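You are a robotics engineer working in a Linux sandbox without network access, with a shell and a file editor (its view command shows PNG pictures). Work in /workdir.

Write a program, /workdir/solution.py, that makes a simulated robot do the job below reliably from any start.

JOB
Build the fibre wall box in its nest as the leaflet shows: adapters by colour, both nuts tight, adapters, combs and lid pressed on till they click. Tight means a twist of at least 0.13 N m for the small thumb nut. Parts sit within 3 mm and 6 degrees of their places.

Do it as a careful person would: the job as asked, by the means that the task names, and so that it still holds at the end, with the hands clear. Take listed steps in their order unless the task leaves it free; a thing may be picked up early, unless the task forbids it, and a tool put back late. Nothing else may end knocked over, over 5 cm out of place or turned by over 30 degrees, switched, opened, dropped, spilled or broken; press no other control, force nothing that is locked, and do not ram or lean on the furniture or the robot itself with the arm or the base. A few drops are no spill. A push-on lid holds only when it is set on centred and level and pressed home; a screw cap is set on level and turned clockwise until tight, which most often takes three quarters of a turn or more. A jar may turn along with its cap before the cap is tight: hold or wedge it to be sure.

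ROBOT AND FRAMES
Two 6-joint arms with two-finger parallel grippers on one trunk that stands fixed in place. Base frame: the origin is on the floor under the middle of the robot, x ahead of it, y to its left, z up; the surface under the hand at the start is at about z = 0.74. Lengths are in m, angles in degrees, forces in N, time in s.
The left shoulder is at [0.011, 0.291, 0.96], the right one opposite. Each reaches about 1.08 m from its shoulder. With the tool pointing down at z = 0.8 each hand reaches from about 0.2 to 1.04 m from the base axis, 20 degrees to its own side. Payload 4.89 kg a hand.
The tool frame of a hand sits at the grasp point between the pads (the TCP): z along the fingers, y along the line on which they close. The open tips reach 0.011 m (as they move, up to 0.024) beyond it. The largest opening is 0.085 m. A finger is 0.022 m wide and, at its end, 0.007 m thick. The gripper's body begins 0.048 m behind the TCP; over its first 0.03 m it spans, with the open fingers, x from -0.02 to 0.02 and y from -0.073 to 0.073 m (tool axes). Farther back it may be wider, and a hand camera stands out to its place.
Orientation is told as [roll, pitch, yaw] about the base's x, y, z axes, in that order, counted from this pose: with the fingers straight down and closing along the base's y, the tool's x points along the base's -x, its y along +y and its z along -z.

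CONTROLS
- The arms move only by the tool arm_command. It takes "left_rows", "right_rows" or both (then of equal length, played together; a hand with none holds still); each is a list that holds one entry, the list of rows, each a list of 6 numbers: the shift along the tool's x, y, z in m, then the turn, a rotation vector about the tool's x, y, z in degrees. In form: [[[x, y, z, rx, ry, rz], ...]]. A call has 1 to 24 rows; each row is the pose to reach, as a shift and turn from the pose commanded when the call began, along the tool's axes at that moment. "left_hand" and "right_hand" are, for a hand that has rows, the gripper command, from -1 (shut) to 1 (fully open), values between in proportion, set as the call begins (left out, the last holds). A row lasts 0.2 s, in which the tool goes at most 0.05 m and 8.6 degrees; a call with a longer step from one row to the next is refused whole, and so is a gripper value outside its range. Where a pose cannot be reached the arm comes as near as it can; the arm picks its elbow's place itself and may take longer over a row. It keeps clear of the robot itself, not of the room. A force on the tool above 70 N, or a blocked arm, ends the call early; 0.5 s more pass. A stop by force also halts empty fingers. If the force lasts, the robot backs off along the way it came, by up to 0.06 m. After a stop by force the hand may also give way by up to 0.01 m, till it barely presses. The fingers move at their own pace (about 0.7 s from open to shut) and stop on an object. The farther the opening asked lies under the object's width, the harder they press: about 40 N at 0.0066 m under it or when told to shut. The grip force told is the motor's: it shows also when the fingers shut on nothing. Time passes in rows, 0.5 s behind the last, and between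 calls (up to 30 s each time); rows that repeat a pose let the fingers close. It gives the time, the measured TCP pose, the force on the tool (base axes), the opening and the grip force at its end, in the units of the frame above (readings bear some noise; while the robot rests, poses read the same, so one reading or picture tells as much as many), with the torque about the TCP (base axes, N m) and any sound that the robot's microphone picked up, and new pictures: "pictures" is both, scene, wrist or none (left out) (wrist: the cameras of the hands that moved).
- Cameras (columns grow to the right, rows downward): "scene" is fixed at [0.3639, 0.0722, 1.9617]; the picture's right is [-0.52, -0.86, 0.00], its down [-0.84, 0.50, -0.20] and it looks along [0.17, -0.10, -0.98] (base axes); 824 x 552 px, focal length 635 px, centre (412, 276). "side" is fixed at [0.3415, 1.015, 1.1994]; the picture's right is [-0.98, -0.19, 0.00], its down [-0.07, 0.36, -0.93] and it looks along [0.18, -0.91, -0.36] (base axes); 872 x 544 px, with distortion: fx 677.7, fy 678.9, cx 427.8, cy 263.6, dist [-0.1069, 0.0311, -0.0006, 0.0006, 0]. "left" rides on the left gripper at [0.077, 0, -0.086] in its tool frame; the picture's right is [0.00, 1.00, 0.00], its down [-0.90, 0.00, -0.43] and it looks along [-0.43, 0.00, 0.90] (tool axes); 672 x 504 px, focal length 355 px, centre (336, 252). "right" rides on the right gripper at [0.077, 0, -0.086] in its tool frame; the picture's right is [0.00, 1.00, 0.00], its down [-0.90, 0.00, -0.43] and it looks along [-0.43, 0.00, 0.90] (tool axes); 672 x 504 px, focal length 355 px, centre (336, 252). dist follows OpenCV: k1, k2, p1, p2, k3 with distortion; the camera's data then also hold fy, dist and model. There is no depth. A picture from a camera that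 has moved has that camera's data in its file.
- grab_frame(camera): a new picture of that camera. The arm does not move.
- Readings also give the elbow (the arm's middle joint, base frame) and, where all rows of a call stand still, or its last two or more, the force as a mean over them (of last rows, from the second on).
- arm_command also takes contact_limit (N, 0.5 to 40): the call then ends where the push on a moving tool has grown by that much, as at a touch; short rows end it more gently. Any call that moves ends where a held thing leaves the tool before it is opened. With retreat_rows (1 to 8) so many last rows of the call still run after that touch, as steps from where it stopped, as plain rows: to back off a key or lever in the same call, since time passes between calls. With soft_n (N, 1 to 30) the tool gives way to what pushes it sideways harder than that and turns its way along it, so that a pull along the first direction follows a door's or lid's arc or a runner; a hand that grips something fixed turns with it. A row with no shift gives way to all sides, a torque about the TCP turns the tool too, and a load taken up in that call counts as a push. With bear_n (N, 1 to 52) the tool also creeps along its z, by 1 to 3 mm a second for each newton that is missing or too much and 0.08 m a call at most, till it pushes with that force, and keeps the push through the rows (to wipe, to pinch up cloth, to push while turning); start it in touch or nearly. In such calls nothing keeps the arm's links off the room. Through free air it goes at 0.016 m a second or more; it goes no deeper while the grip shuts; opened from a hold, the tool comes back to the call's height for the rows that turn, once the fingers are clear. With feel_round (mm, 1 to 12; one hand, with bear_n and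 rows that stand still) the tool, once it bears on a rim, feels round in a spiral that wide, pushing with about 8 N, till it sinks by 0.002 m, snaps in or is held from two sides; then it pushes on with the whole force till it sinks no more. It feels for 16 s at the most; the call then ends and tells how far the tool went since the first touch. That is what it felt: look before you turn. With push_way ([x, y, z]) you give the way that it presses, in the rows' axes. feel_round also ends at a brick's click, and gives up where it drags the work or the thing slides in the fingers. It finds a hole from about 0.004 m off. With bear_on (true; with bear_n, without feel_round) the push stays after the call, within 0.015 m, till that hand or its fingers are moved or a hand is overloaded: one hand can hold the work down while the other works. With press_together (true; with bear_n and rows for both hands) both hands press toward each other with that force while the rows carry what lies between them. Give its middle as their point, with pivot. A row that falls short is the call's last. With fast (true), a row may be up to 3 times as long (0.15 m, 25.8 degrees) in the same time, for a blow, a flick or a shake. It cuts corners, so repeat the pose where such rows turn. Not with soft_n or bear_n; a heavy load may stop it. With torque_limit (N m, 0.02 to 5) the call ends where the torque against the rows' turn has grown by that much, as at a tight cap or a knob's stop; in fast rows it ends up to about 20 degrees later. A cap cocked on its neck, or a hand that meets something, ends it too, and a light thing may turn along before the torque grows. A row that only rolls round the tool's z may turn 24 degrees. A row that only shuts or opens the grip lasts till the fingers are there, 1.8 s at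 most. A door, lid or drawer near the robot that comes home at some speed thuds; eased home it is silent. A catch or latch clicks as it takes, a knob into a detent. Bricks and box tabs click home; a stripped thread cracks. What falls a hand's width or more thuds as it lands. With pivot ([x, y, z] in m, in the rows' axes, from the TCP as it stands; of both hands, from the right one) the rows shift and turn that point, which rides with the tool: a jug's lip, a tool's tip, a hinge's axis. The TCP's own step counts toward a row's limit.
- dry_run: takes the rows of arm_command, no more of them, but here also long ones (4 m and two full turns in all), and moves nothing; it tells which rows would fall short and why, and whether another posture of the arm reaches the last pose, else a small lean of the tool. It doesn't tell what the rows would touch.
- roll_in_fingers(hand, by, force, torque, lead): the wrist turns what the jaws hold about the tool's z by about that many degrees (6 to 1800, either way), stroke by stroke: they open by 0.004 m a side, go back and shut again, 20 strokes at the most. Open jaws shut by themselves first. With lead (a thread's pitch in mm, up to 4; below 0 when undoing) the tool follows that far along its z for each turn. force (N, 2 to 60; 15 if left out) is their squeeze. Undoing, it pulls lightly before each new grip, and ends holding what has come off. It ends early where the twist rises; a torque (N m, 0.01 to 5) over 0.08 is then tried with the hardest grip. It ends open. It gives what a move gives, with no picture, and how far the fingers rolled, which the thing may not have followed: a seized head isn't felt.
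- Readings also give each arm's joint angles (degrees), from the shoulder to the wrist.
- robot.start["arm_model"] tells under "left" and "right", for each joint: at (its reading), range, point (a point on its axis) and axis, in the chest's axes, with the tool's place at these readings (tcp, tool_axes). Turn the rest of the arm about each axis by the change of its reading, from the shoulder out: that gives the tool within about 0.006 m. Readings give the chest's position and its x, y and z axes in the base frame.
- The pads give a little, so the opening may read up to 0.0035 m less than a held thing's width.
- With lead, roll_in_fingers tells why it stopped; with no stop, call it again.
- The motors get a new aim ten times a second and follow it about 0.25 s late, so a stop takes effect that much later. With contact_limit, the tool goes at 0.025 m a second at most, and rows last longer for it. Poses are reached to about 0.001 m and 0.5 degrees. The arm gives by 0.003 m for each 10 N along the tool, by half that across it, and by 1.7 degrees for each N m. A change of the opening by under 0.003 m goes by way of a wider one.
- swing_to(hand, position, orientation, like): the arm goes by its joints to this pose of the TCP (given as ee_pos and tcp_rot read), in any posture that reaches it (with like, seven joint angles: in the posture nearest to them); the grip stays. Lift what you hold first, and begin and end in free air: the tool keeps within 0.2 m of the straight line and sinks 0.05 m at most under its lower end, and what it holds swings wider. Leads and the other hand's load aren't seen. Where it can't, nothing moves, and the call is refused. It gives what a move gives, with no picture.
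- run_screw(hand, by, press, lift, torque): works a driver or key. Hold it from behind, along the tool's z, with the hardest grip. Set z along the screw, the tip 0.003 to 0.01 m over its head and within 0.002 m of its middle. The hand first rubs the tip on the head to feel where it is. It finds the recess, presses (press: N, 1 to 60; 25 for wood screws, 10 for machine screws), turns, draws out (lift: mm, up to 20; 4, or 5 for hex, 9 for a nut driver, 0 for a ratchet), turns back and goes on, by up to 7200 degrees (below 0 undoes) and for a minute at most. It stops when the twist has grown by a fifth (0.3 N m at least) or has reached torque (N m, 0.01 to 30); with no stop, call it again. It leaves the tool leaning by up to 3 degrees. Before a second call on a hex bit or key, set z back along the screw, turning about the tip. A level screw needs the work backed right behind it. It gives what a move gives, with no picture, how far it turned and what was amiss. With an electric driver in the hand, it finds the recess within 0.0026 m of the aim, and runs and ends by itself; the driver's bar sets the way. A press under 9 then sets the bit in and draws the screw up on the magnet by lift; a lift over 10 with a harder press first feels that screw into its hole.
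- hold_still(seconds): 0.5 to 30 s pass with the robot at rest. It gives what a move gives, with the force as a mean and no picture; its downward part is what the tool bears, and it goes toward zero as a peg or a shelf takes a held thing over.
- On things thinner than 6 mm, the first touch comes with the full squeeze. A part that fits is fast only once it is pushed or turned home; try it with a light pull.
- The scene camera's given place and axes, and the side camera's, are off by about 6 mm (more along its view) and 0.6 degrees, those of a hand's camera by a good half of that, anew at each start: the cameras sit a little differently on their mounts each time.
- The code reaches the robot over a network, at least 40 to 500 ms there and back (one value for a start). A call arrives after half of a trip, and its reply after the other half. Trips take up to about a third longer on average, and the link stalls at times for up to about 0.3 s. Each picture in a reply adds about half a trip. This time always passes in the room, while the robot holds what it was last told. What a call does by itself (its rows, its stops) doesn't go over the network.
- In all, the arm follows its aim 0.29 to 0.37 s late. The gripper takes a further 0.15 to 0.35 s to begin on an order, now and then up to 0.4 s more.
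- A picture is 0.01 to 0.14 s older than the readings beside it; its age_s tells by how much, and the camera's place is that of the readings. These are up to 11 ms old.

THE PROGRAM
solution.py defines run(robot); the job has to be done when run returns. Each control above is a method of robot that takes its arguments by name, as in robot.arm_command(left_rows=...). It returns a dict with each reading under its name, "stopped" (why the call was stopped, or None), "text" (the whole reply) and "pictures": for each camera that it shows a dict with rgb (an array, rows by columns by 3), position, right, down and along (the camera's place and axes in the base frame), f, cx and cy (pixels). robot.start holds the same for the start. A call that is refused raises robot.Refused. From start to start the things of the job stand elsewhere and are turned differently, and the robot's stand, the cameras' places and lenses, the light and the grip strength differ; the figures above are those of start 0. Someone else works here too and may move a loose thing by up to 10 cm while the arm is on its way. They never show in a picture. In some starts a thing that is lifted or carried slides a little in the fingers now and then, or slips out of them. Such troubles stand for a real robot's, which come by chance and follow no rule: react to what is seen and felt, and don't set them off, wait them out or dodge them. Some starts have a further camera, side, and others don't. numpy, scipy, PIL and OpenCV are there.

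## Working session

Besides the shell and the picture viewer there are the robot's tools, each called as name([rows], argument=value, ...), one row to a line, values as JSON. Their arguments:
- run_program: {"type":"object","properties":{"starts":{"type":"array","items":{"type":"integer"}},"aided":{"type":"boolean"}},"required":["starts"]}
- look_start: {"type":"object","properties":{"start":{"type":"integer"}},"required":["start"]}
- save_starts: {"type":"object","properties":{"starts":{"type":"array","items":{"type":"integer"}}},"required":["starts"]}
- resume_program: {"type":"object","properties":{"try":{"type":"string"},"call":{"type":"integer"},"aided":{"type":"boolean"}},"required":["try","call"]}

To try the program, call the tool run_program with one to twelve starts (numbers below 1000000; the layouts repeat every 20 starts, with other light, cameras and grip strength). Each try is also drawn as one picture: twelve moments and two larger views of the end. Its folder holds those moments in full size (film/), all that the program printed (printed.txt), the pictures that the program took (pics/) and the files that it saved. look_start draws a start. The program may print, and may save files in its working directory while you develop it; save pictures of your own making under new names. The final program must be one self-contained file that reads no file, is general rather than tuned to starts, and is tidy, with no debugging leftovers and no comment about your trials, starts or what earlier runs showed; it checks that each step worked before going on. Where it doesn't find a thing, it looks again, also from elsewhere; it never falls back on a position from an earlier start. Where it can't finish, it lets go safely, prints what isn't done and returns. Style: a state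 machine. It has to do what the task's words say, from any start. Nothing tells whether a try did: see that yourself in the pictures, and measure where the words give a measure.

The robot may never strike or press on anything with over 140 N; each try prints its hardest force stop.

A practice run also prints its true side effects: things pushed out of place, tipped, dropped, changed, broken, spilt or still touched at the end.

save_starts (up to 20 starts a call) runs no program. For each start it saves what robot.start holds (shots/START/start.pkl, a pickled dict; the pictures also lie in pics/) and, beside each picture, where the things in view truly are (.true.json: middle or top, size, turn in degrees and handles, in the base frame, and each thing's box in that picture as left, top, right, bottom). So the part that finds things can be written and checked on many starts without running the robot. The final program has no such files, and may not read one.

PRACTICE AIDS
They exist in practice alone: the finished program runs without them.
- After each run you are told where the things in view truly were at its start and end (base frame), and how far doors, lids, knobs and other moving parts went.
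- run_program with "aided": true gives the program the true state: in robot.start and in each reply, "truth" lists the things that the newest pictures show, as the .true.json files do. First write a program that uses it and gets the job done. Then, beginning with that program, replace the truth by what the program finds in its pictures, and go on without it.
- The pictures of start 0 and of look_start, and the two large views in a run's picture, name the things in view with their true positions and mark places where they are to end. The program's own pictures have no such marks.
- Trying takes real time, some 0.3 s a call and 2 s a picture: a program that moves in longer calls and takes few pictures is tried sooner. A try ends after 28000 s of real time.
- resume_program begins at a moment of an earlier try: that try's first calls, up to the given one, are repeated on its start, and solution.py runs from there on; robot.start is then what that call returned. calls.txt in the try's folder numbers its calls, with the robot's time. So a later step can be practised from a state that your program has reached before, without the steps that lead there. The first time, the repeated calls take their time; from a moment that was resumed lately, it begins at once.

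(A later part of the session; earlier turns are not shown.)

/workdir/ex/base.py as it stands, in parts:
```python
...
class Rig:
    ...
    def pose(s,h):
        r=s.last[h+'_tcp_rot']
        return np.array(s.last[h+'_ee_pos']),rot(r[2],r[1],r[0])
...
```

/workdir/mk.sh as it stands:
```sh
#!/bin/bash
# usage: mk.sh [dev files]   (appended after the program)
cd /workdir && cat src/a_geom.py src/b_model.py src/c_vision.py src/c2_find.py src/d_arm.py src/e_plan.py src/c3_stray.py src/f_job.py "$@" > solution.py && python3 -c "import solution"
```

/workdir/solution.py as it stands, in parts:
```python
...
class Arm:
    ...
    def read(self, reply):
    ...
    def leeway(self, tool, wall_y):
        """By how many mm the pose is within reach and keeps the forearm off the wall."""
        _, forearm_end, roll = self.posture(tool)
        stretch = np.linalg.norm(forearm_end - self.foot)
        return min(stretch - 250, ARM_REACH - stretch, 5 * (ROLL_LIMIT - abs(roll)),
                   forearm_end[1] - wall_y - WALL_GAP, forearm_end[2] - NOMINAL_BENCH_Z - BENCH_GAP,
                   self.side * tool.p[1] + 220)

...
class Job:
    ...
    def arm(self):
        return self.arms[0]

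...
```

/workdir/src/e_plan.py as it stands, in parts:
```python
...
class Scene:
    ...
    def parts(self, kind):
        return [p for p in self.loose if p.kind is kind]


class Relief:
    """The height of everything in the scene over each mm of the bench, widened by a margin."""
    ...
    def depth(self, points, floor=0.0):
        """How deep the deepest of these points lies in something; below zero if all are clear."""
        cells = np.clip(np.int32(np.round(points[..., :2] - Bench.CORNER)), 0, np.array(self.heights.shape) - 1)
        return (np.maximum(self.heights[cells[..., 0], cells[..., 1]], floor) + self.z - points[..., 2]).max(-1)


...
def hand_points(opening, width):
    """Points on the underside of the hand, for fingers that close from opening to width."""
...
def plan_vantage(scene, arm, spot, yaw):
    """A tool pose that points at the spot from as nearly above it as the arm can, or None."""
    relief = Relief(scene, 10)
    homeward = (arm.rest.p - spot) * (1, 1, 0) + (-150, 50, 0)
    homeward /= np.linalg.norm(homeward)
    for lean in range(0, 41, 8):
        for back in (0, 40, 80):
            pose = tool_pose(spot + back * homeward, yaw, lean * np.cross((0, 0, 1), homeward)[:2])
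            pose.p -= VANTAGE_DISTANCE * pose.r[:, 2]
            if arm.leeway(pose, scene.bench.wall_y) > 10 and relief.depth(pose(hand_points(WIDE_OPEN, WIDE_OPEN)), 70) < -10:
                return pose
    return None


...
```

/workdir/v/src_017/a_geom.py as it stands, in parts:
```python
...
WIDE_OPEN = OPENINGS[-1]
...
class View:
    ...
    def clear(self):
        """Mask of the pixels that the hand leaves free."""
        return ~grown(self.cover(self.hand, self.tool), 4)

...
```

View /workdir/v/a.png

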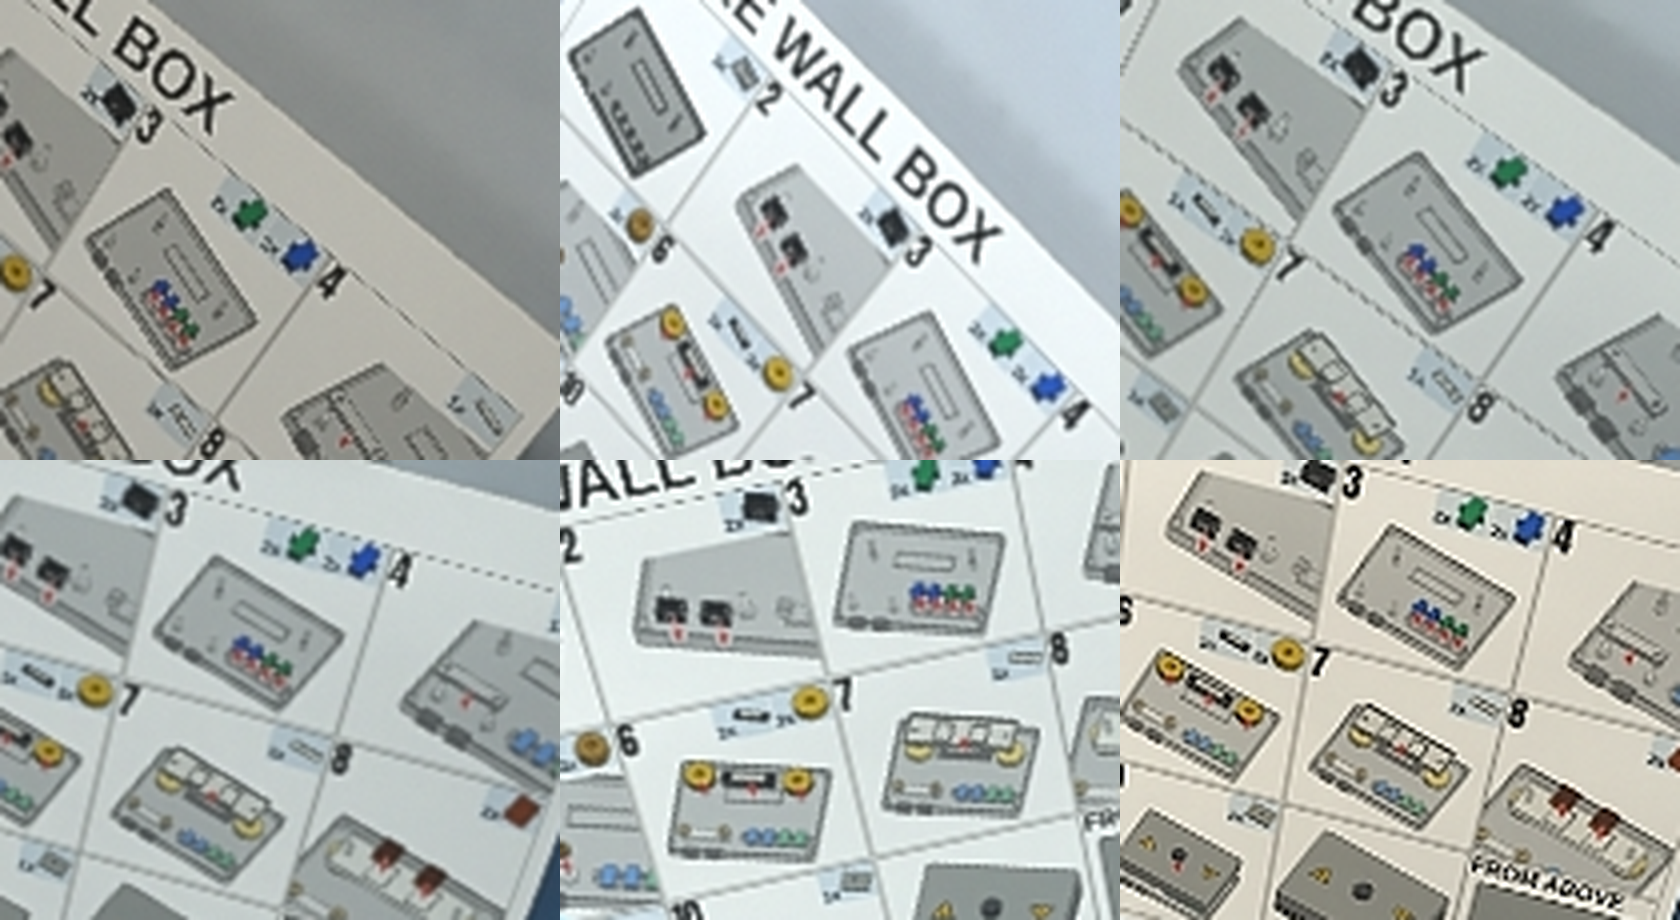

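```bash
cd /workdir; python3 - <<'E'
s=open('src/a_geom.py').read()
doc='''"""Builds the fibre wall box in its nest, part by part in the leaflet's order.

The hand cameras survey the bench and are calibrated on the box, whose shape is known like those of
the parts. The state machine Job then takes each part through

    APPROACH -> GRASP -> CARRY -> INSERT -> (SCREW) -> RELEASE -> (PRESS) -> CHECK.

A part that can't be fitted as it is held goes to SET_ASIDE and is taken anew. One that is missing
is looked for in SEARCH. A failed check leads to RECOVER, and LEAVE ends with the hands clear.

Lengths are in mm and angles in degrees; Arm and View convert from the robot's metres.
"""

'''
open('src/a_geom.py','w').write(doc+s)
s=open('src/e_plan.py').read()
old='''            if arm.leeway(pose, scene.bench.wall_y) > 10 and relief.depth(pose(hand_points(WIDE_OPEN, WIDE_OPEN)), 70) < -10:
'''
new='''            if arm.leeway(pose, scene.bench.wall_y) > 10 and relief.depth(pose(hand), 70) < -10:
'''
assert old in s
s=s.replace(old,new).replace('''    relief = Relief(scene, 10)
    homeward =''','''    relief, hand = Relief(scene, 10), hand_points(WIDE_OPEN, WIDE_OPEN)
    homeward =''')
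open('src/e_plan.py','w').write(s)
E
./mk.sh; head -30 solution.py; grep -n "open(\|pickle\|imwrite\|print(" solution.py; cp solution.py v/sol_020.py; cp -r src v/src_020
```

```text
"""Builds the fibre wall box in its nest, part by part in the leaflet's order.

The hand cameras survey the bench and are calibrated on the box, whose shape is known like those of
the parts. The state machine Job then takes each part through

    APPROACH -> GRASP -> CARRY -> INSERT -> (SCREW) -> RELEASE -> (PRESS) -> CHECK.

A part that can't be fitted as it is held goes to SET_ASIDE and is taken anew. One that is missing
is looked for in SEARCH. A failed check leads to RECOVER, and LEAVE ends with the hands clear.

Lengths are in mm and angles in degrees; Arm and View convert from the robot's metres.
"""

from dataclasses import dataclass
from enum import Enum, auto
from functools import cache
from heapq import merge
from itertools import product
from operator import itemgetter

import cv2
import numpy as np
from scipy import ndimage
from scipy.spatial.transform import Rotation


# ---------------------------------------------------------------- geometry

def turn(degrees):
    """Rotation matrix of a rotation vector given in degrees."""
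1533:                print(f"Setback in {state.name}: {why}")
1536:                print(f"Can't go on: {why}")
1538:        print("Not done: " + ", ".join(s.name for s in self.to_do) if self.to_do else "The box is built.")
1815:                print(f"{self.step.name}: tightened to {twist} N m after {turns:.1f} turns")
```

run_program(starts=[300,301,302,303,304,305,306,307,308,309,310,311], aided=false)

```text
start 300: the program ran to its end; ended at 912 s after 381 calls; force stops 0; side effects: none; picture: runs/021_start300/film.png
truly, at the start (base frame, m): cable grommet middle [0.388, -0.058, 0.747], turned 78.0 degrees; cable grommet middle [0.535, -0.247, 0.747], turned -106.0 degrees; fibre spool middle [0.472, -0.027, 0.747], turned 103.0 degrees; fibre spool middle [0.534, -0.411, 0.747], turned 31.0 degrees; splitter module middle [0.725, -0.373, 0.746], turned 86.0 degrees; cable clamp bar middle [0.451, 0.081, 0.744], turned 140.0 degrees; white splice cassette middle [0.878, -0.335, 0.744], turned -95.0 degrees; cassette cover middle [0.796, -0.051, 0.744], turned -104.0 degrees; blue adapter middle [0.68, -0.187, 0.745], turned -114.0 degrees; blue adapter middle [0.538, -0.173, 0.745], turned 112.0 degrees; green adapter middle [0.531, -0.324, 0.745], turned 179.0 degrees; green adapter middle [0.618, -0.121, 0.745], turned -59.0 degrees; small thumb nut middle [0.644, 0.393, 0.746], turned -126.0 degrees; small thumb nut middle [0.418, 0.411, 0.746], turned 50.0 degrees; splice comb middle [0.443, -0.185, 0.745], turned -41.0 degrees; splice comb middle [0.602, -0.362, 0.745], turned -165.0 degrees
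truly, at the end (base frame, m): cable grommet middle [0.564, 0.086, 0.757], turned 91.0 degrees; cable grommet middle [0.564, 0.121, 0.757], turned -90.0 degrees; fibre spool middle [0.684, 0.117, 0.757], turned 103.0 degrees; fibre spool middle [0.684, -0.028, 0.757], turned 122.0 degrees; splitter module middle [0.683, 0.045, 0.756], turned -90.0 degrees; cable clamp bar middle [0.598, 0.104, 0.76], turned 90.0 degrees; white splice cassette middle [0.683, 0.044, 0.769], turned -90.0 degrees; cassette cover middle [0.683, 0.044, 0.778], turned -90.0 degrees; blue adapter middle [0.597, 0.033, 0.761], turned -90.0 degrees; blue adapter middle [0.597, 0.009, 0.761], turned 89.0 degrees; green adapter middle [0.597, -0.015, 0.761], turned -90.0 degrees; green adapter middle [0.597, -0.039, 0.761], turned -90.0 degrees; small thumb nut middle [0.597, 0.075, 0.77], turned -147.0 degrees; small thumb nut middle [0.597, 0.133, 0.77], turned 30.0 degrees; splice comb middle [0.683, 0.072, 0.774], turned -91.0 degrees; splice comb middle [0.683, 0.016, 0.774], turned -90.0 degrees
thumb nut 1: tightened to 0.18 N m after 6.0 turns
Setback in CARRY: the part has slid in the fingers
thumb nut 2: tightened to 0.18 N m after 6.0 turns
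The box is built.

start 301: the program ran to its end; ended at 1079 s after 469 calls; force stops 0; side effects: none; picture: runs/021_start301/film.png
truly, at the start (base frame, m): cable grommet middle [0.418, -0.209, 0.747], turned 82.0 degrees; cable grommet middle [0.527, -0.15, 0.747], turned -166.0 degrees; fibre spool middle [0.55, -0.061, 0.747], turned 38.0 degrees; fibre spool middle [0.759, -0.463, 0.747], turned 122.0 degrees; splitter module middle [0.765, -0.199, 0.746], turned -163.0 degrees; cable clamp bar middle [0.61, 0.348, 0.744], turned -117.0 degrees; white splice cassette middle [0.873, -0.159, 0.744], turned 89.0 degrees; cassette cover middle [0.844, 0.028, 0.744], turned -89.0 degrees; blue adapter middle [0.678, -0.187, 0.745], turned -106.0 degrees; blue adapter middle [0.631, -0.315, 0.745], turned -145.0 degrees; green adapter middle [0.798, -0.286, 0.745], turned -154.0 degrees; green adapter middle [0.619, -0.264, 0.745], turned -102.0 degrees; small thumb nut middle [0.584, 0.206, 0.746], turned -93.0 degrees; small thumb nut middle [0.467, 0.274, 0.746], turned -1.0 degrees; splice comb middle [0.608, -0.203, 0.745], turned 177.0 degrees; splice comb middle [0.666, -0.381, 0.745], turned 50.0 degrees
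truly, at the end (base frame, m): cable grommet middle [0.614, 0.071, 0.757], turned 90.0 degrees; cable grommet middle [0.614, 0.037, 0.757], turned 90.0 degrees; fibre spool middle [0.733, 0.067, 0.757], turned 38.0 degrees; fibre spool middle [0.733, -0.077, 0.757], turned -148.0 degrees; splitter module middle [0.733, -0.005, 0.756], turned -90.0 degrees; cable clamp bar middle [0.647, 0.053, 0.76], turned 90.0 degrees; white splice cassette middle [0.733, -0.005, 0.769], turned 90.0 degrees; cassette cover middle [0.733, -0.005, 0.778], turned 90.0 degrees; blue adapter middle [0.647, -0.017, 0.761], turned -90.0 degrees; blue adapter middle [0.647, -0.041, 0.761], turned -90.0 degrees; green adapter middle [0.647, -0.089, 0.761], turned -90.0 degrees; green adapter middle [0.647, -0.065, 0.761], turned -89.0 degrees; small thumb nut middle [0.647, 0.025, 0.77], turned -23.0 degrees; small thumb nut middle [0.647, 0.083, 0.77], turned -23.0 degrees; splice comb middle [0.733, 0.023, 0.774], turned 90.0 degrees; splice comb middle [0.733, -0.033, 0.774], turned 90.0 degrees
thumb nut 1: tightened to 0.18 N m after 6.0 turns
thumb nut 2: tightened to 0.18 N m after 6.0 turns
Setback in CARRY: the part has slid in the fingers
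Setback in CARRY: stopped in row 8 (left hand): the held thing left the tool; the commanded pose is now the measured one
Setback in SET_ASIDE: stopped in row 12 (left hand): the held thing left the tool; the commanded pose is now the measured one
Setback in CARRY: the part has slid in the fingers
The box is built.

start 302: the program ran to its end; ended at 1109 s after 462 calls; force stops 0; side effects: none; picture: runs/021_start302/film.png
truly, at the start (base frame, m): cable grommet middle [0.631, 0.106, 0.747], turned 109.0 degrees; cable grommet middle [0.925, -0.466, 0.747], turned 19.0 degrees; fibre spool middle [0.805, -0.353, 0.747], turned 1.0 degrees; fibre spool middle [0.701, -0.152, 0.747], turned -77.0 degrees; splitter module middle [0.799, -0.473, 0.746], turned -20.0 degrees; cable clamp bar middle [0.686, 0.268, 0.744], turned -136.0 degrees; white splice cassette middle [1.049, -0.29, 0.744], turned 161.0 degrees; cassette cover middle [0.954, 0.014, 0.744], turned -102.0 degrees; blue adapter middle [0.92, -0.122, 0.745], turned 41.0 degrees; blue adapter middle [0.814, -0.285, 0.745], turned 131.0 degrees; green adapter middle [0.634, -0.209, 0.745], turned 118.0 degrees; green adapter middle [0.865, -0.175, 0.745], turned -96.0 degrees; small thumb nut middle [0.668, 0.377, 0.746], turned -108.0 degrees; small thumb nut middle [0.581, 0.341, 0.746], turned -130.0 degrees; splice comb middle [0.525, -0.148, 0.745], turned 143.0 degrees; splice comb middle [0.522, -0.251, 0.745], turned -109.0 degrees
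truly, at the end (base frame, m): cable grommet middle [0.713, 0.088, 0.757], turned 90.0 degrees; cable grommet middle [0.713, 0.122, 0.757], turned 90.0 degrees; fibre spool middle [0.832, -0.026, 0.757], turned 91.0 degrees; fibre spool middle [0.832, 0.118, 0.757], turned -166.0 degrees; splitter module middle [0.833, 0.046, 0.756], turned 90.0 degrees; cable clamp bar middle [0.747, 0.105, 0.76], turned 90.0 degrees; white splice cassette middle [0.833, 0.046, 0.769], turned -90.0 degrees; cassette cover middle [0.833, 0.045, 0.778], turned 90.0 degrees; blue adapter middle [0.746, 0.01, 0.761], turned 90.0 degrees; blue adapter middle [0.746, 0.034, 0.761], turned 90.0 degrees; green adapter middle [0.747, -0.038, 0.761], turned 90.0 degrees; green adapter middle [0.747, -0.014, 0.761], turned -89.0 degrees; small thumb nut middle [0.746, 0.134, 0.77], turned -123.0 degrees; small thumb nut middle [0.746, 0.076, 0.77], turned -145.0 degrees; splice comb middle [0.833, 0.074, 0.774], turned 91.0 degrees; splice comb middle [0.833, 0.018, 0.774], turned -90.0 degrees
Setback in SET_ASIDE: stopped in row 16 (right hand): the held thing left the tool; the commanded pose is now the measured one
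thumb nut 1: tightened to 0.18 N m after 6.0 turns
thumb nut 2: tightened to 0.18 N m after 6.0 turns
Setback in SET_ASIDE: stopped in row 12 (right hand): the held thing left the tool; the commanded pose is now the measured one
Setback in CARRY: stopped in row 14 (left hand): the held thing left the tool; the commanded pose is now the measured one
Setback in CARRY: stopped in row 11 (right hand): the held thing left the tool; the commanded pose is now the measured one
The box is built.

start 303: the program ran to its end; ended at 1981 s after 705 calls; force stops 0; side effects: none; picture: runs/021_start303/film.png
truly, at the start (base frame, m): cable grommet middle [0.538, 0.129, 0.747], turned -50.0 degrees; cable grommet middle [0.797, -0.456, 0.747], turned 33.0 degrees; fibre spool middle [0.876, -0.375, 0.747], turned 122.0 degrees; fibre spool middle [0.599, 0.133, 0.747], turned -24.0 degrees; splitter module middle [0.549, -0.41, 0.746], turned 77.0 degrees; cable clamp bar middle [0.692, 0.258, 0.744], turned -109.0 degrees; white splice cassette middle [0.939, -0.28, 0.744], turned -174.0 degrees; cassette cover middle [0.904, 0.006, 0.744], turned 108.0 degrees; blue adapter middle [0.786, -0.202, 0.745], turned -157.0 degrees; blue adapter middle [0.723, -0.248, 0.745], turned -107.0 degrees; green adapter middle [0.627, -0.316, 0.745], turned -118.0 degrees; green adapter middle [0.612, -0.122, 0.745], turned 65.0 degrees; small thumb nut middle [0.517, 0.224, 0.746], turned 177.0 degrees; small thumb nut middle [0.468, 0.283, 0.746], turned 103.0 degrees; splice comb middle [0.47, -0.118, 0.745], turned 142.0 degrees; splice comb middle [0.651, -0.367, 0.745], turned 123.0 degrees
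truly, at the end (base frame, m): cable grommet middle [0.664, 0.088, 0.757], turned -90.0 degrees; cable grommet middle [0.664, 0.122, 0.757], turned 90.0 degrees; fibre spool middle [0.783, -0.026, 0.757], turned -149.0 degrees; fibre spool middle [0.783, 0.117, 0.757], turned -24.0 degrees; splitter module middle [0.783, 0.045, 0.756], turned 90.0 degrees; cable clamp bar middle [0.698, 0.104, 0.76], turned 90.0 degrees; white splice cassette middle [0.783, 0.046, 0.769], turned -90.0 degrees; cassette cover middle [0.783, 0.046, 0.778], turned -90.0 degrees; blue adapter middle [0.697, 0.033, 0.761], turned -91.0 degrees; blue adapter middle [0.697, 0.009, 0.761], turned 90.0 degrees; green adapter middle [0.697, -0.039, 0.761], turned -90.0 degrees; green adapter middle [0.697, -0.015, 0.761], turned 90.0 degrees; small thumb nut middle [0.697, 0.075, 0.77], turned -114.0 degrees; small thumb nut middle [0.697, 0.133, 0.77], turned 90.0 degrees; splice comb middle [0.783, 0.074, 0.774], turned 90.0 degrees; splice comb middle [0.783, 0.018, 0.774], turned 90.0 degrees
Setback in APPROACH: what looked like the grommet does not fit its shape
Setback in CARRY: the part has slid in the fingers
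Setback in APPROACH: the green adapter is not where it was
Setback in CARRY: stopped in row 17 (left hand): the held thing left the tool; the commanded pose is now the measured one
thumb nut 1: tightened to 0.18 N m after 6.0 turns
thumb nut 2: tightened to 0.18 N m after 6.0 turns
Setback in CARRY: stopped in row 9 (right hand): the held thing left the tool; the commanded pose is now the measured one
Setback in CARRY: stopped in row 9 (right hand): the held thing left the tool; the commanded pose is now the measured one
The box is built.

start 304: the program ran to its end; ended at 829 s after 375 calls; force stops 0; side effects: none; picture: runs/021_start304/film.png
truly, at the start (base frame, m): cable grommet middle [0.631, -0.398, 0.747], turned 154.0 degrees; cable grommet middle [0.768, -0.335, 0.747], turned -23.0 degrees; fibre spool middle [0.877, -0.459, 0.747], turned -124.0 degrees; fibre spool middle [0.677, -0.164, 0.747], turned 12.0 degrees; splitter module middle [0.941, -0.296, 0.746], turned 104.0 degrees; cable clamp bar middle [0.567, 0.005, 0.744], turned -69.0 degrees; white splice cassette middle [0.848, -0.287, 0.744], turned -94.0 degrees; cassette cover middle [0.911, -0.052, 0.744], turned -87.0 degrees; blue adapter middle [0.775, -0.158, 0.745], turned 176.0 degrees; blue adapter middle [0.703, -0.342, 0.745], turned -83.0 degrees; green adapter middle [0.735, -0.429, 0.745], turned -121.0 degrees; green adapter middle [0.78, -0.246, 0.745], turned 140.0 degrees; small thumb nut middle [0.533, 0.199, 0.746], turned 80.0 degrees; small thumb nut middle [0.568, 0.31, 0.746], turned -26.0 degrees; splice comb middle [0.648, -0.246, 0.745], turned 35.0 degrees; splice comb middle [0.654, -0.33, 0.745], turned -167.0 degrees
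truly, at the end (base frame, m): cable grommet middle [0.664, 0.037, 0.757], turned -90.0 degrees; cable grommet middle [0.664, 0.071, 0.757], turned 90.0 degrees; fibre spool middle [0.783, -0.077, 0.757], turned -35.0 degrees; fibre spool middle [0.783, 0.067, 0.757], turned 12.0 degrees; splitter module middle [0.783, -0.005, 0.756], turned -90.0 degrees; cable clamp bar middle [0.696, 0.055, 0.76], turned -90.0 degrees; white splice cassette middle [0.783, -0.005, 0.769], turned -90.0 degrees; cassette cover middle [0.783, -0.005, 0.778], turned -90.0 degrees; blue adapter middle [0.697, -0.017, 0.761], turned -90.0 degrees; green adapter middle [0.697, -0.089, 0.761], turned -90.0 degrees; green adapter middle [0.697, -0.065, 0.761], turned -90.0 degrees; small thumb nut middle [0.697, 0.025, 0.77], turned -30.0 degrees; small thumb nut middle [0.697, 0.083, 0.77], turned -46.0 degrees; splice comb middle [0.783, -0.033, 0.774], turned 90.0 degrees; splice comb middle [0.783, 0.023, 0.774], turned 90.0 degrees; wall box lid middle [0.746, -0.005, 0.79], turned 90.0 degrees
thumb nut 1: tightened to 0.18 N m after 6.0 turns
thumb nut 2: tightened to 0.18 N m after 6.0 turns
The box is built.

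start 305: the program ran to its end; ended at 1045 s after 444 calls; force stops 0; side effects: none; picture: runs/021_start305/film.png
truly, at the start (base frame, m): cable grommet middle [0.737, -0.174, 0.747], turned -38.0 degrees; cable grommet middle [0.966, -0.444, 0.747], turned -43.0 degrees; fibre spool middle [0.779, -0.42, 0.747], turned 138.0 degrees; fibre spool middle [0.938, -0.083, 0.747], turned -164.0 degrees; splitter module middle [0.676, -0.425, 0.746], turned -62.0 degrees; cable clamp bar middle [0.675, 0.39, 0.744], turned 112.0 degrees; white splice cassette middle [0.936, -0.303, 0.744], turned 49.0 degrees; cassette cover middle [0.96, 0.049, 0.744], turned -66.0 degrees; blue adapter middle [0.807, -0.187, 0.745], turned -145.0 degrees; blue adapter middle [0.748, -0.298, 0.745], turned -83.0 degrees; green adapter middle [0.63, -0.29, 0.745], turned -175.0 degrees; green adapter middle [0.866, -0.163, 0.745], turned -58.0 degrees; small thumb nut middle [0.507, 0.215, 0.746], turned 134.0 degrees; small thumb nut middle [0.658, 0.249, 0.746], turned 121.0 degrees; splice comb middle [0.651, -0.236, 0.745], turned -151.0 degrees; splice comb middle [0.618, -0.36, 0.745], turned 3.0 degrees
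truly, at the end (base frame, m): cable grommet middle [0.713, 0.037, 0.757], turned -90.0 degrees; cable grommet middle [0.713, 0.07, 0.757], turned 90.0 degrees; fibre spool middle [0.833, 0.067, 0.757], turned 49.0 degrees; fibre spool middle [0.833, -0.077, 0.757], turned -73.0 degrees; splitter module middle [0.832, -0.005, 0.756], turned 90.0 degrees; cable clamp bar middle [0.746, 0.053, 0.76], turned 90.0 degrees; white splice cassette middle [0.833, -0.005, 0.769], turned 90.0 degrees; cassette cover middle [0.833, -0.005, 0.778], turned -90.0 degrees; blue adapter middle [0.747, -0.017, 0.761], turned -91.0 degrees; blue adapter middle [0.747, -0.041, 0.761], turned -90.0 degrees; green adapter middle [0.747, -0.065, 0.761], turned -90.0 degrees; green adapter middle [0.747, -0.089, 0.761], turned -90.0 degrees; small thumb nut middle [0.747, 0.025, 0.77], turned -151.0 degrees; small thumb nut middle [0.747, 0.083, 0.77], turned 99.0 degrees; splice comb middle [0.832, -0.033, 0.774], turned -89.0 degrees; splice comb middle [0.833, 0.023, 0.774], turned -90.0 degrees
thumb nut 1: tightened to 0.18 N m after 6.0 turns
thumb nut 2: tightened to 0.18 N m after 6.0 turns
Setback in CARRY: the part has slid in the fingers
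Setback in CARRY: stopped in row 13 (right hand): the held thing left the tool; the commanded pose is now the measured one
The box is built.

start 306: the program ran to its end; ended at 912 s after 387 calls; force stops 0; side effects: none; picture: runs/021_start306/film.png
truly, at the start (base frame, m): cable grommet middle [0.626, 0.043, 0.747], turned 99.0 degrees; cable grommet middle [0.618, -0.416, 0.747], turned -64.0 degrees; fibre spool middle [0.619, -0.057, 0.747], turned 13.0 degrees; fibre spool middle [0.661, -0.271, 0.747], turned 176.0 degrees; splitter module middle [0.53, -0.055, 0.746], turned -71.0 degrees; cable clamp bar middle [0.639, 0.504, 0.744], turned 9.0 degrees; white splice cassette middle [0.867, -0.251, 0.744], turned -104.0 degrees; cassette cover middle [0.894, -0.016, 0.744], turned -88.0 degrees; blue adapter middle [0.781, -0.161, 0.745], turned -155.0 degrees; blue adapter middle [0.628, -0.211, 0.745], turned -149.0 degrees; green adapter middle [0.764, -0.321, 0.745], turned 18.0 degrees; green adapter middle [0.571, -0.138, 0.745], turned -104.0 degrees; small thumb nut middle [0.552, 0.342, 0.746], turned -74.0 degrees; small thumb nut middle [0.475, 0.427, 0.746], turned 27.0 degrees; splice comb middle [0.574, -0.196, 0.745], turned 68.0 degrees; splice comb middle [0.578, -0.289, 0.745], turned 132.0 degrees
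truly, at the end (base frame, m): cable grommet middle [0.663, 0.088, 0.757], turned 90.0 degrees; cable grommet middle [0.663, 0.122, 0.757], turned 90.0 degrees; fibre spool middle [0.783, 0.117, 0.757], turned -77.0 degrees; fibre spool middle [0.783, -0.027, 0.757], turned -94.0 degrees; splitter module middle [0.783, 0.045, 0.756], turned -90.0 degrees; cable clamp bar middle [0.697, 0.105, 0.76], turned -90.0 degrees; white splice cassette middle [0.783, 0.045, 0.769], turned -90.0 degrees; cassette cover middle [0.783, 0.045, 0.778], turned -90.0 degrees; blue adapter middle [0.697, 0.033, 0.761], turned -90.0 degrees; blue adapter middle [0.697, 0.009, 0.761], turned -89.0 degrees; green adapter middle [0.697, -0.039, 0.761], turned 90.0 degrees; green adapter middle [0.697, -0.015, 0.761], turned -89.0 degrees; small thumb nut middle [0.697, 0.075, 0.77], turned 0.0 degrees; small thumb nut middle [0.697, 0.133, 0.77], turned -7.0 degrees; splice comb middle [0.783, 0.017, 0.774], turned 90.0 degrees; splice comb middle [0.783, 0.073, 0.774], turned 90.0 degrees
thumb nut 1: tightened to 0.18 N m after 6.0 turns
thumb nut 2: tightened to 0.18 N m after 6.0 turns
Setback in APPROACH: the lid is not where it was
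The box is built.

start 307: the program ran to its end; ended at 1141 s after 464 calls; force stops 0; side effects: none; picture: runs/021_start307/film.png
truly, at the start (base frame, m): cable grommet middle [0.563, 0.006, 0.747], turned -107.0 degrees; cable grommet middle [0.641, -0.255, 0.747], turned -101.0 degrees; fibre spool middle [0.608, -0.145, 0.747], turned -133.0 degrees; fibre spool middle [0.817, -0.454, 0.747], turned 163.0 degrees; splitter module middle [0.713, -0.361, 0.746], turned -6.0 degrees; cable clamp bar middle [0.798, 0.154, 0.744], turned -141.0 degrees; white splice cassette middle [0.978, -0.327, 0.744], turned -9.0 degrees; cassette cover middle [0.895, -0.138, 0.744], turned -80.0 degrees; blue adapter middle [0.772, -0.175, 0.745], turned 155.0 degrees; blue adapter middle [0.73, -0.31, 0.745], turned -103.0 degrees; green adapter middle [0.679, -0.457, 0.745], turned -80.0 degrees; green adapter middle [0.704, -0.144, 0.745], turned -89.0 degrees; small thumb nut middle [0.676, 0.197, 0.746], turned 34.0 degrees; small thumb nut middle [0.612, 0.277, 0.746], turned 37.0 degrees; splice comb middle [0.533, -0.179, 0.745], turned 154.0 degrees; splice comb middle [0.564, -0.251, 0.745], turned -31.0 degrees
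truly, at the end (base frame, m): cable grommet middle [0.664, 0.037, 0.757], turned 90.0 degrees; cable grommet middle [0.664, 0.071, 0.757], turned -90.0 degrees; fibre spool middle [0.783, 0.067, 0.757], turned -58.0 degrees; fibre spool middle [0.783, -0.077, 0.757], turned -36.0 degrees; splitter module middle [0.783, -0.005, 0.756], turned 90.0 degrees; cable clamp bar middle [0.697, 0.054, 0.76], turned 90.0 degrees; white splice cassette middle [0.783, -0.005, 0.769], turned 90.0 degrees; cassette cover middle [0.783, -0.005, 0.778], turned 90.0 degrees; blue adapter middle [0.697, -0.041, 0.761], turned -90.0 degrees; blue adapter middle [0.697, -0.017, 0.761], turned -90.0 degrees; green adapter middle [0.697, -0.089, 0.761], turned -90.0 degrees; small thumb nut middle [0.697, 0.025, 0.77], turned 107.0 degrees; small thumb nut middle [0.697, 0.083, 0.77], turned 20.0 degrees; splice comb middle [0.783, 0.023, 0.774], turned 90.0 degrees; splice comb middle [0.783, -0.033, 0.774], turned -90.0 degrees; wall box lid middle [0.748, -0.005, 0.79], turned 90.0 degrees
thumb nut 1: tightened to 0.18 N m after 6.0 turns
thumb nut 2: tightened to 0.18 N m after 6.0 turns
Setback in CARRY: stopped in row 18 (right hand): the held thing left the tool; the commanded pose is now the measured one
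Setback in CARRY: the part has slid in the fingers
The box is built.

start 308: the program ran to its end; ended at 883 s after 392 calls; force stops 0; side effects: none; picture: runs/021_start308/film.png
truly, at the start (base frame, m): cable grommet middle [0.856, -0.139, 0.747], turned -135.0 degrees; cable grommet middle [0.511, -0.361, 0.747], turned -154.0 degrees; fibre spool middle [0.793, -0.454, 0.747], turned 111.0 degrees; fibre spool middle [0.485, -0.055, 0.747], turned 10.0 degrees; splitter module middle [0.735, -0.345, 0.746], turned -109.0 degrees; cable clamp bar middle [0.495, 0.362, 0.744], turned 33.0 degrees; white splice cassette middle [0.811, -0.291, 0.744], turned -88.0 degrees; cassette cover middle [0.842, 0.022, 0.744], turned -99.0 degrees; blue adapter middle [0.598, -0.156, 0.745], turned -87.0 degrees; blue adapter middle [0.557, -0.319, 0.745], turned -128.0 degrees; green adapter middle [0.558, -0.373, 0.745], turned -94.0 degrees; green adapter middle [0.704, -0.225, 0.745], turned -35.0 degrees; small thumb nut middle [0.515, 0.284, 0.746], turned 32.0 degrees; small thumb nut middle [0.657, 0.473, 0.746], turned -178.0 degrees; splice comb middle [0.548, -0.252, 0.745], turned 7.0 degrees; splice comb middle [0.616, -0.336, 0.745], turned -171.0 degrees
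truly, at the end (base frame, m): cable grommet middle [0.614, 0.072, 0.757], turned -89.0 degrees; cable grommet middle [0.614, 0.038, 0.757], turned -90.0 degrees; fibre spool middle [0.733, -0.076, 0.757], turned -159.0 degrees; fibre spool middle [0.734, 0.068, 0.757], turned 10.0 degrees; splitter module middle [0.733, -0.004, 0.756], turned -90.0 degrees; cable clamp bar middle [0.647, 0.054, 0.76], turned -89.0 degrees; white splice cassette middle [0.733, -0.004, 0.769], turned -90.0 degrees; cassette cover middle [0.734, -0.004, 0.778], turned -90.0 degrees; blue adapter middle [0.647, -0.016, 0.761], turned -90.0 degrees; blue adapter middle [0.647, -0.04, 0.761], turned -90.0 degrees; green adapter middle [0.647, -0.064, 0.761], turned -90.0 degrees; green adapter middle [0.647, -0.088, 0.761], turned 90.0 degrees; small thumb nut middle [0.647, 0.026, 0.77], turned 14.0 degrees; small thumb nut middle [0.647, 0.084, 0.77], turned 159.0 degrees; splice comb middle [0.733, 0.024, 0.774], turned -90.0 degrees; splice comb middle [0.733, -0.032, 0.774], turned -90.0 degrees
thumb nut 1: tightened to 0.18 N m after 6.0 turns
thumb nut 2: tightened to 0.18 N m after 6.0 turns
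The box is built.

start 309: the program ran to its end; ended at 874 s after 390 calls; force stops 0; side effects: none; picture: runs/021_start309/film.png
truly, at the start (base frame, m): cable grommet middle [0.602, -0.268, 0.747], turned -31.0 degrees; cable grommet middle [0.593, -0.045, 0.747], turned -137.0 degrees; fibre spool middle [0.931, -0.23, 0.747], turned 54.0 degrees; fibre spool middle [0.857, -0.262, 0.747], turned -168.0 degrees; splitter module middle [0.804, -0.52, 0.746], turned 41.0 degrees; cable clamp bar middle [0.616, -0.11, 0.744], turned 155.0 degrees; white splice cassette middle [0.833, -0.373, 0.744], turned 179.0 degrees; cassette cover middle [0.936, -0.091, 0.744], turned 85.0 degrees; blue adapter middle [0.81, -0.206, 0.745], turned -104.0 degrees; blue adapter middle [0.695, -0.266, 0.745], turned -76.0 degrees; green adapter middle [0.801, -0.437, 0.745], turned -112.0 degrees; green adapter middle [0.802, -0.148, 0.745], turned -149.0 degrees; small thumb nut middle [0.541, 0.149, 0.746], turned 85.0 degrees; small thumb nut middle [0.613, 0.402, 0.746], turned -63.0 degrees; splice comb middle [0.52, -0.271, 0.745], turned 66.0 degrees; splice comb middle [0.587, -0.313, 0.745], turned 129.0 degrees
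truly, at the end (base frame, m): cable grommet middle [0.713, 0.071, 0.757], turned 90.0 degrees; cable grommet middle [0.714, 0.037, 0.757], turned 91.0 degrees; fibre spool middle [0.833, -0.077, 0.757], turned 149.0 degrees; fibre spool middle [0.832, 0.067, 0.757], turned 103.0 degrees; splitter module middle [0.833, -0.005, 0.756], turned 90.0 degrees; cable clamp bar middle [0.747, 0.054, 0.76], turned -90.0 degrees; white splice cassette middle [0.832, -0.006, 0.769], turned -90.0 degrees; cassette cover middle [0.833, -0.005, 0.778], turned 90.0 degrees; blue adapter middle [0.747, -0.017, 0.761], turned -90.0 degrees; blue adapter middle [0.747, -0.041, 0.761], turned -90.0 degrees; green adapter middle [0.747, -0.065, 0.761], turned -90.0 degrees; green adapter middle [0.747, -0.089, 0.761], turned -90.0 degrees; small thumb nut middle [0.747, 0.025, 0.77], turned -23.0 degrees; small thumb nut middle [0.747, 0.083, 0.77], turned -82.0 degrees; splice comb middle [0.832, -0.034, 0.774], turned 90.0 degrees; splice comb middle [0.832, 0.022, 0.774], turned 90.0 degrees
thumb nut 1: tightened to 0.18 N m after 6.0 turns
thumb nut 2: tightened to 0.18 N m after 6.0 turns
Setback in APPROACH: the spool is not where it was
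The box is built.

start 310: the program ran to its end; ended at 967 s after 405 calls; force stops 0; side effects: none; picture: runs/021_start310/film.png
truly, at the start (base frame, m): cable grommet middle [0.902, -0.369, 0.747], turned -139.0 degrees; cable grommet middle [0.601, -0.077, 0.747], turned 82.0 degrees; fibre spool middle [0.737, -0.409, 0.747], turned 93.0 degrees; fibre spool middle [0.793, -0.156, 0.747], turned -38.0 degrees; splitter module middle [0.544, -0.323, 0.746], turned -16.0 degrees; cable clamp bar middle [0.571, 0.217, 0.744], turned 85.0 degrees; white splice cassette middle [0.906, -0.243, 0.744], turned -90.0 degrees; cassette cover middle [0.906, 0.064, 0.744], turned -91.0 degrees; blue adapter middle [0.724, -0.098, 0.745], turned 101.0 degrees; blue adapter middle [0.646, -0.258, 0.745], turned 110.0 degrees; green adapter middle [0.771, -0.327, 0.745], turned -117.0 degrees; green adapter middle [0.703, -0.163, 0.745], turned -35.0 degrees; small thumb nut middle [0.533, 0.299, 0.746], turned 96.0 degrees; small thumb nut middle [0.519, 0.357, 0.746], turned 112.0 degrees; splice comb middle [0.567, -0.154, 0.745], turned 86.0 degrees; splice comb middle [0.623, -0.194, 0.745], turned -7.0 degrees
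truly, at the end (base frame, m): cable grommet middle [0.664, 0.121, 0.757], turned -90.0 degrees; cable grommet middle [0.664, 0.087, 0.757], turned 90.0 degrees; fibre spool middle [0.783, -0.027, 0.757], turned -177.0 degrees; fibre spool middle [0.784, 0.117, 0.757], turned -38.0 degrees; splitter module middle [0.783, 0.044, 0.756], turned 90.0 degrees; cable clamp bar middle [0.697, 0.103, 0.76], turned 90.0 degrees; white splice cassette middle [0.783, 0.045, 0.769], turned -90.0 degrees; cassette cover middle [0.784, 0.045, 0.778], turned 90.0 degrees; blue adapter middle [0.697, 0.009, 0.761], turned 90.0 degrees; blue adapter middle [0.697, 0.033, 0.761], turned 90.0 degrees; green adapter middle [0.697, -0.015, 0.761], turned -90.0 degrees; green adapter middle [0.697, -0.039, 0.761], turned 90.0 degrees; small thumb nut middle [0.697, 0.075, 0.77], turned 77.0 degrees; small thumb nut middle [0.697, 0.133, 0.77], turned 92.0 degrees; splice comb middle [0.783, 0.017, 0.774], turned 90.0 degrees; splice comb middle [0.783, 0.073, 0.774], turned -90.0 degrees
thumb nut 1: tightened to 0.18 N m after 6.0 turns
thumb nut 2: tightened to 0.18 N m after 6.0 turns
Setback in CARRY: the part has slid in the fingers
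The box is built.

start 311: the program ran to its end; ended at 968 s after 385 calls; force stops 0; side effects: none; picture: runs/021_start311/film.png
truly, at the start (base frame, m): cable grommet middle [0.826, -0.249, 0.747], turned 112.0 degrees; cable grommet middle [0.944, -0.303, 0.747], turned -139.0 degrees; fibre spool middle [0.65, -0.206, 0.747], turned -89.0 degrees; fibre spool middle [0.552, -0.436, 0.747], turned 40.0 degrees; splitter module middle [0.802, -0.341, 0.746], turned 109.0 degrees; cable clamp bar middle [0.492, 0.272, 0.744], turned 119.0 degrees; white splice cassette middle [0.932, -0.395, 0.744], turned 17.0 degrees; cassette cover middle [0.884, -0.188, 0.744], turned -91.0 degrees; blue adapter middle [0.758, -0.226, 0.745], turned -62.0 degrees; blue adapter middle [0.729, -0.331, 0.745], turned -128.0 degrees; green adapter middle [0.592, -0.353, 0.745], turned -117.0 degrees; green adapter middle [0.642, -0.295, 0.745], turned -81.0 degrees; small thumb nut middle [0.507, 0.155, 0.746], turned 166.0 degrees; small thumb nut middle [0.714, 0.397, 0.746], turned 139.0 degrees; splice comb middle [0.535, -0.291, 0.745], turned 23.0 degrees; splice comb middle [0.631, -0.429, 0.745], turned -168.0 degrees
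truly, at the end (base frame, m): cable grommet middle [0.664, -0.012, 0.757], turned -90.0 degrees; cable grommet middle [0.664, 0.022, 0.757], turned -90.0 degrees; fibre spool middle [0.783, 0.018, 0.757], turned -89.0 degrees; fibre spool middle [0.783, -0.127, 0.757], turned 130.0 degrees; splitter module middle [0.783, -0.054, 0.756], turned -90.0 degrees; cable clamp bar middle [0.697, 0.004, 0.76], turned 90.0 degrees; white splice cassette middle [0.783, -0.055, 0.769], turned 90.0 degrees; cassette cover middle [0.783, -0.055, 0.778], turned -90.0 degrees; blue adapter middle [0.697, -0.09, 0.761], turned -90.0 degrees; blue adapter middle [0.697, -0.066, 0.761], turned -90.0 degrees; green adapter middle [0.697, -0.114, 0.761], turned -90.0 degrees; green adapter middle [0.697, -0.138, 0.761], turned -90.0 degrees; small thumb nut middle [0.697, -0.024, 0.77], turned -121.0 degrees; small thumb nut middle [0.697, 0.034, 0.77], turned 121.0 degrees; splice comb middle [0.783, -0.083, 0.774], turned 90.0 degrees; splice comb middle [0.783, -0.027, 0.774], turned 90.0 degrees
thumb nut 1: tightened to 0.18 N m after 6.0 turns
thumb nut 2: tightened to 0.18 N m after 6.0 turns
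Setback in GRASP: the fingers closed to 0 mm, not on the cassette
The box is built.
```

```bash
cd /workdir; ls runs/021_start302 runs/021_start302/film; head -c 1500 runs/021_start302/calls.txt; grep -n "left the tool" runs/021_start30*/calls.txt | cut -c1-260
```

```text
runs/021_start302:
calls.txt
film
film.png
pics
printed.txt
solution.py

runs/021_start302/film:
00_0s.png
01_41s.png
02_80s.png
03_123s.png
04_179s.png
05_257s.png
06_360s.png
07_511s.png
08_707s.png
09_827s.png
10_970s.png
11_1109s.png
1 2.4 s arm_command
2 3.4 s arm_command
3 5.3 s arm_command
4 6.3 s arm_command
5 8.6 s arm_command
6 9.6 s arm_command
7 11.7 s arm_command
8 13.5 s arm_command
9 14.5 s arm_command
10 16.4 s arm_command
11 17.4 s arm_command
12 19.7 s arm_command
13 20.8 s arm_command
14 22.2 s arm_command
15 26.0 s arm_command
16 27.0 s arm_command
17 29.1 s arm_command
18 30.2 s arm_command
19 34.3 s arm_command
20 35.3 s arm_command
21 41.0 s arm_command
22 42.6 s arm_command
23 43.6 s arm_command
24 45.7 s arm_command
25 46.7 s arm_command
26 48.2 s arm_command
27 52.2 s arm_command
28 56.8 s arm_command
29 57.8 s arm_command
30 59.9 s arm_command
31 60.9 s arm_command
32 65.0 s arm_command
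33 66.0 s arm_command
34 71.7 s arm_command
35 73.3 s arm_command
36 74.3 s arm_command
37 80.0 s arm_command
38 81.7 s arm_command
39 82.7 s arm_command
40 84.2 s arm_command
41 88.2 s arm_command
42 96.4 s arm_command
43 97.4 s arm_command
44 99.4 s arm_command
45 102.8 s arm_command
46 104.4 s arm_command
47 106.0 s arm_command
48 108.6 s arm_command
49 109.6 s arm_command
50 110.7 s arm_command
51 114.0 s arm_command
52 115.8 s arm_command
53 117.2 s arm_command
54 119.0 s arm_command
55 123.2 s arm_command
56 127.0 s arm_command
57 128.1 s arm_command
58 130.2 s arm_command
59 133.6 s arm_command
60 135.2 s arm_command
61 136.7 s arm_command
62 139.6 s arm_command
63 142.5 s arm_command
64 143.9 s arm_command
65 145.3 s arm_command
66 150.2 s arm_command
67 151.2 s arm_command
68 153.3 s arm_com
```

View /workdir/runs/021_start302/film.png

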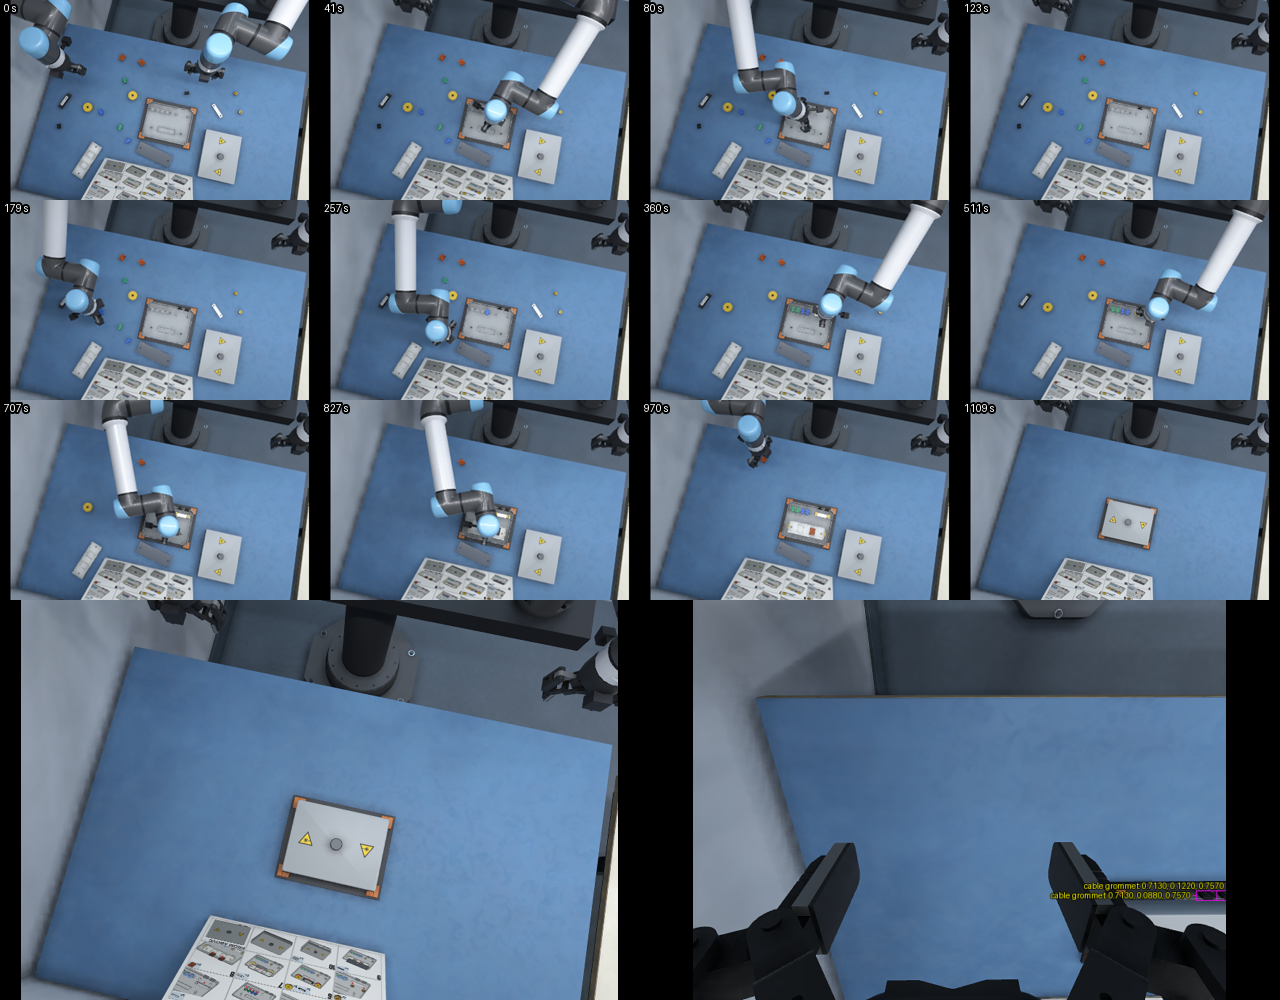

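```bash
cd /workdir; cat > ends.py <<'E'
import sys,glob,os
from PIL import Image,ImageDraw
D=sorted(glob.glob(f'runs/{sys.argv[1]}_*')); W=Image.new('RGB',(4*480,((len(D)+3)//4)*560))
for i,d in enumerate(D):
    f=sorted(glob.glob(d+'/film/*.png'))[-1]; im=Image.open(f).convert('RGB'); im.thumbnail((480,300))
    p=sorted(glob.glob(d+'/pics/*.png'))[-1]; h=Image.open(p).convert('RGB'); h.thumbnail((480,260))
    W.paste(im,(i%4*480,i//4*560)); W.paste(h,(i%4*480,i//4*560+300)); ImageDraw.Draw(W).text((i%4*480+4,i//4*560+4),os.path.basename(d),fill='yellow')
W.save('v/a.png')
E
python3 ends.py 021; ls runs/021_start302/pics | head -8; ls runs/021_start302/pics | wc -l; grep -v "arm_command$" runs/021_start302/calls.txt | head -20
```

```text
000_left.json
000_left.png
000_right.json
000_right.png
000_scene.json
000_scene.png
000_side.json
000_side.png
240
212 484.4 s roll_in_fingers
260 602.6 s roll_in_fingers
```

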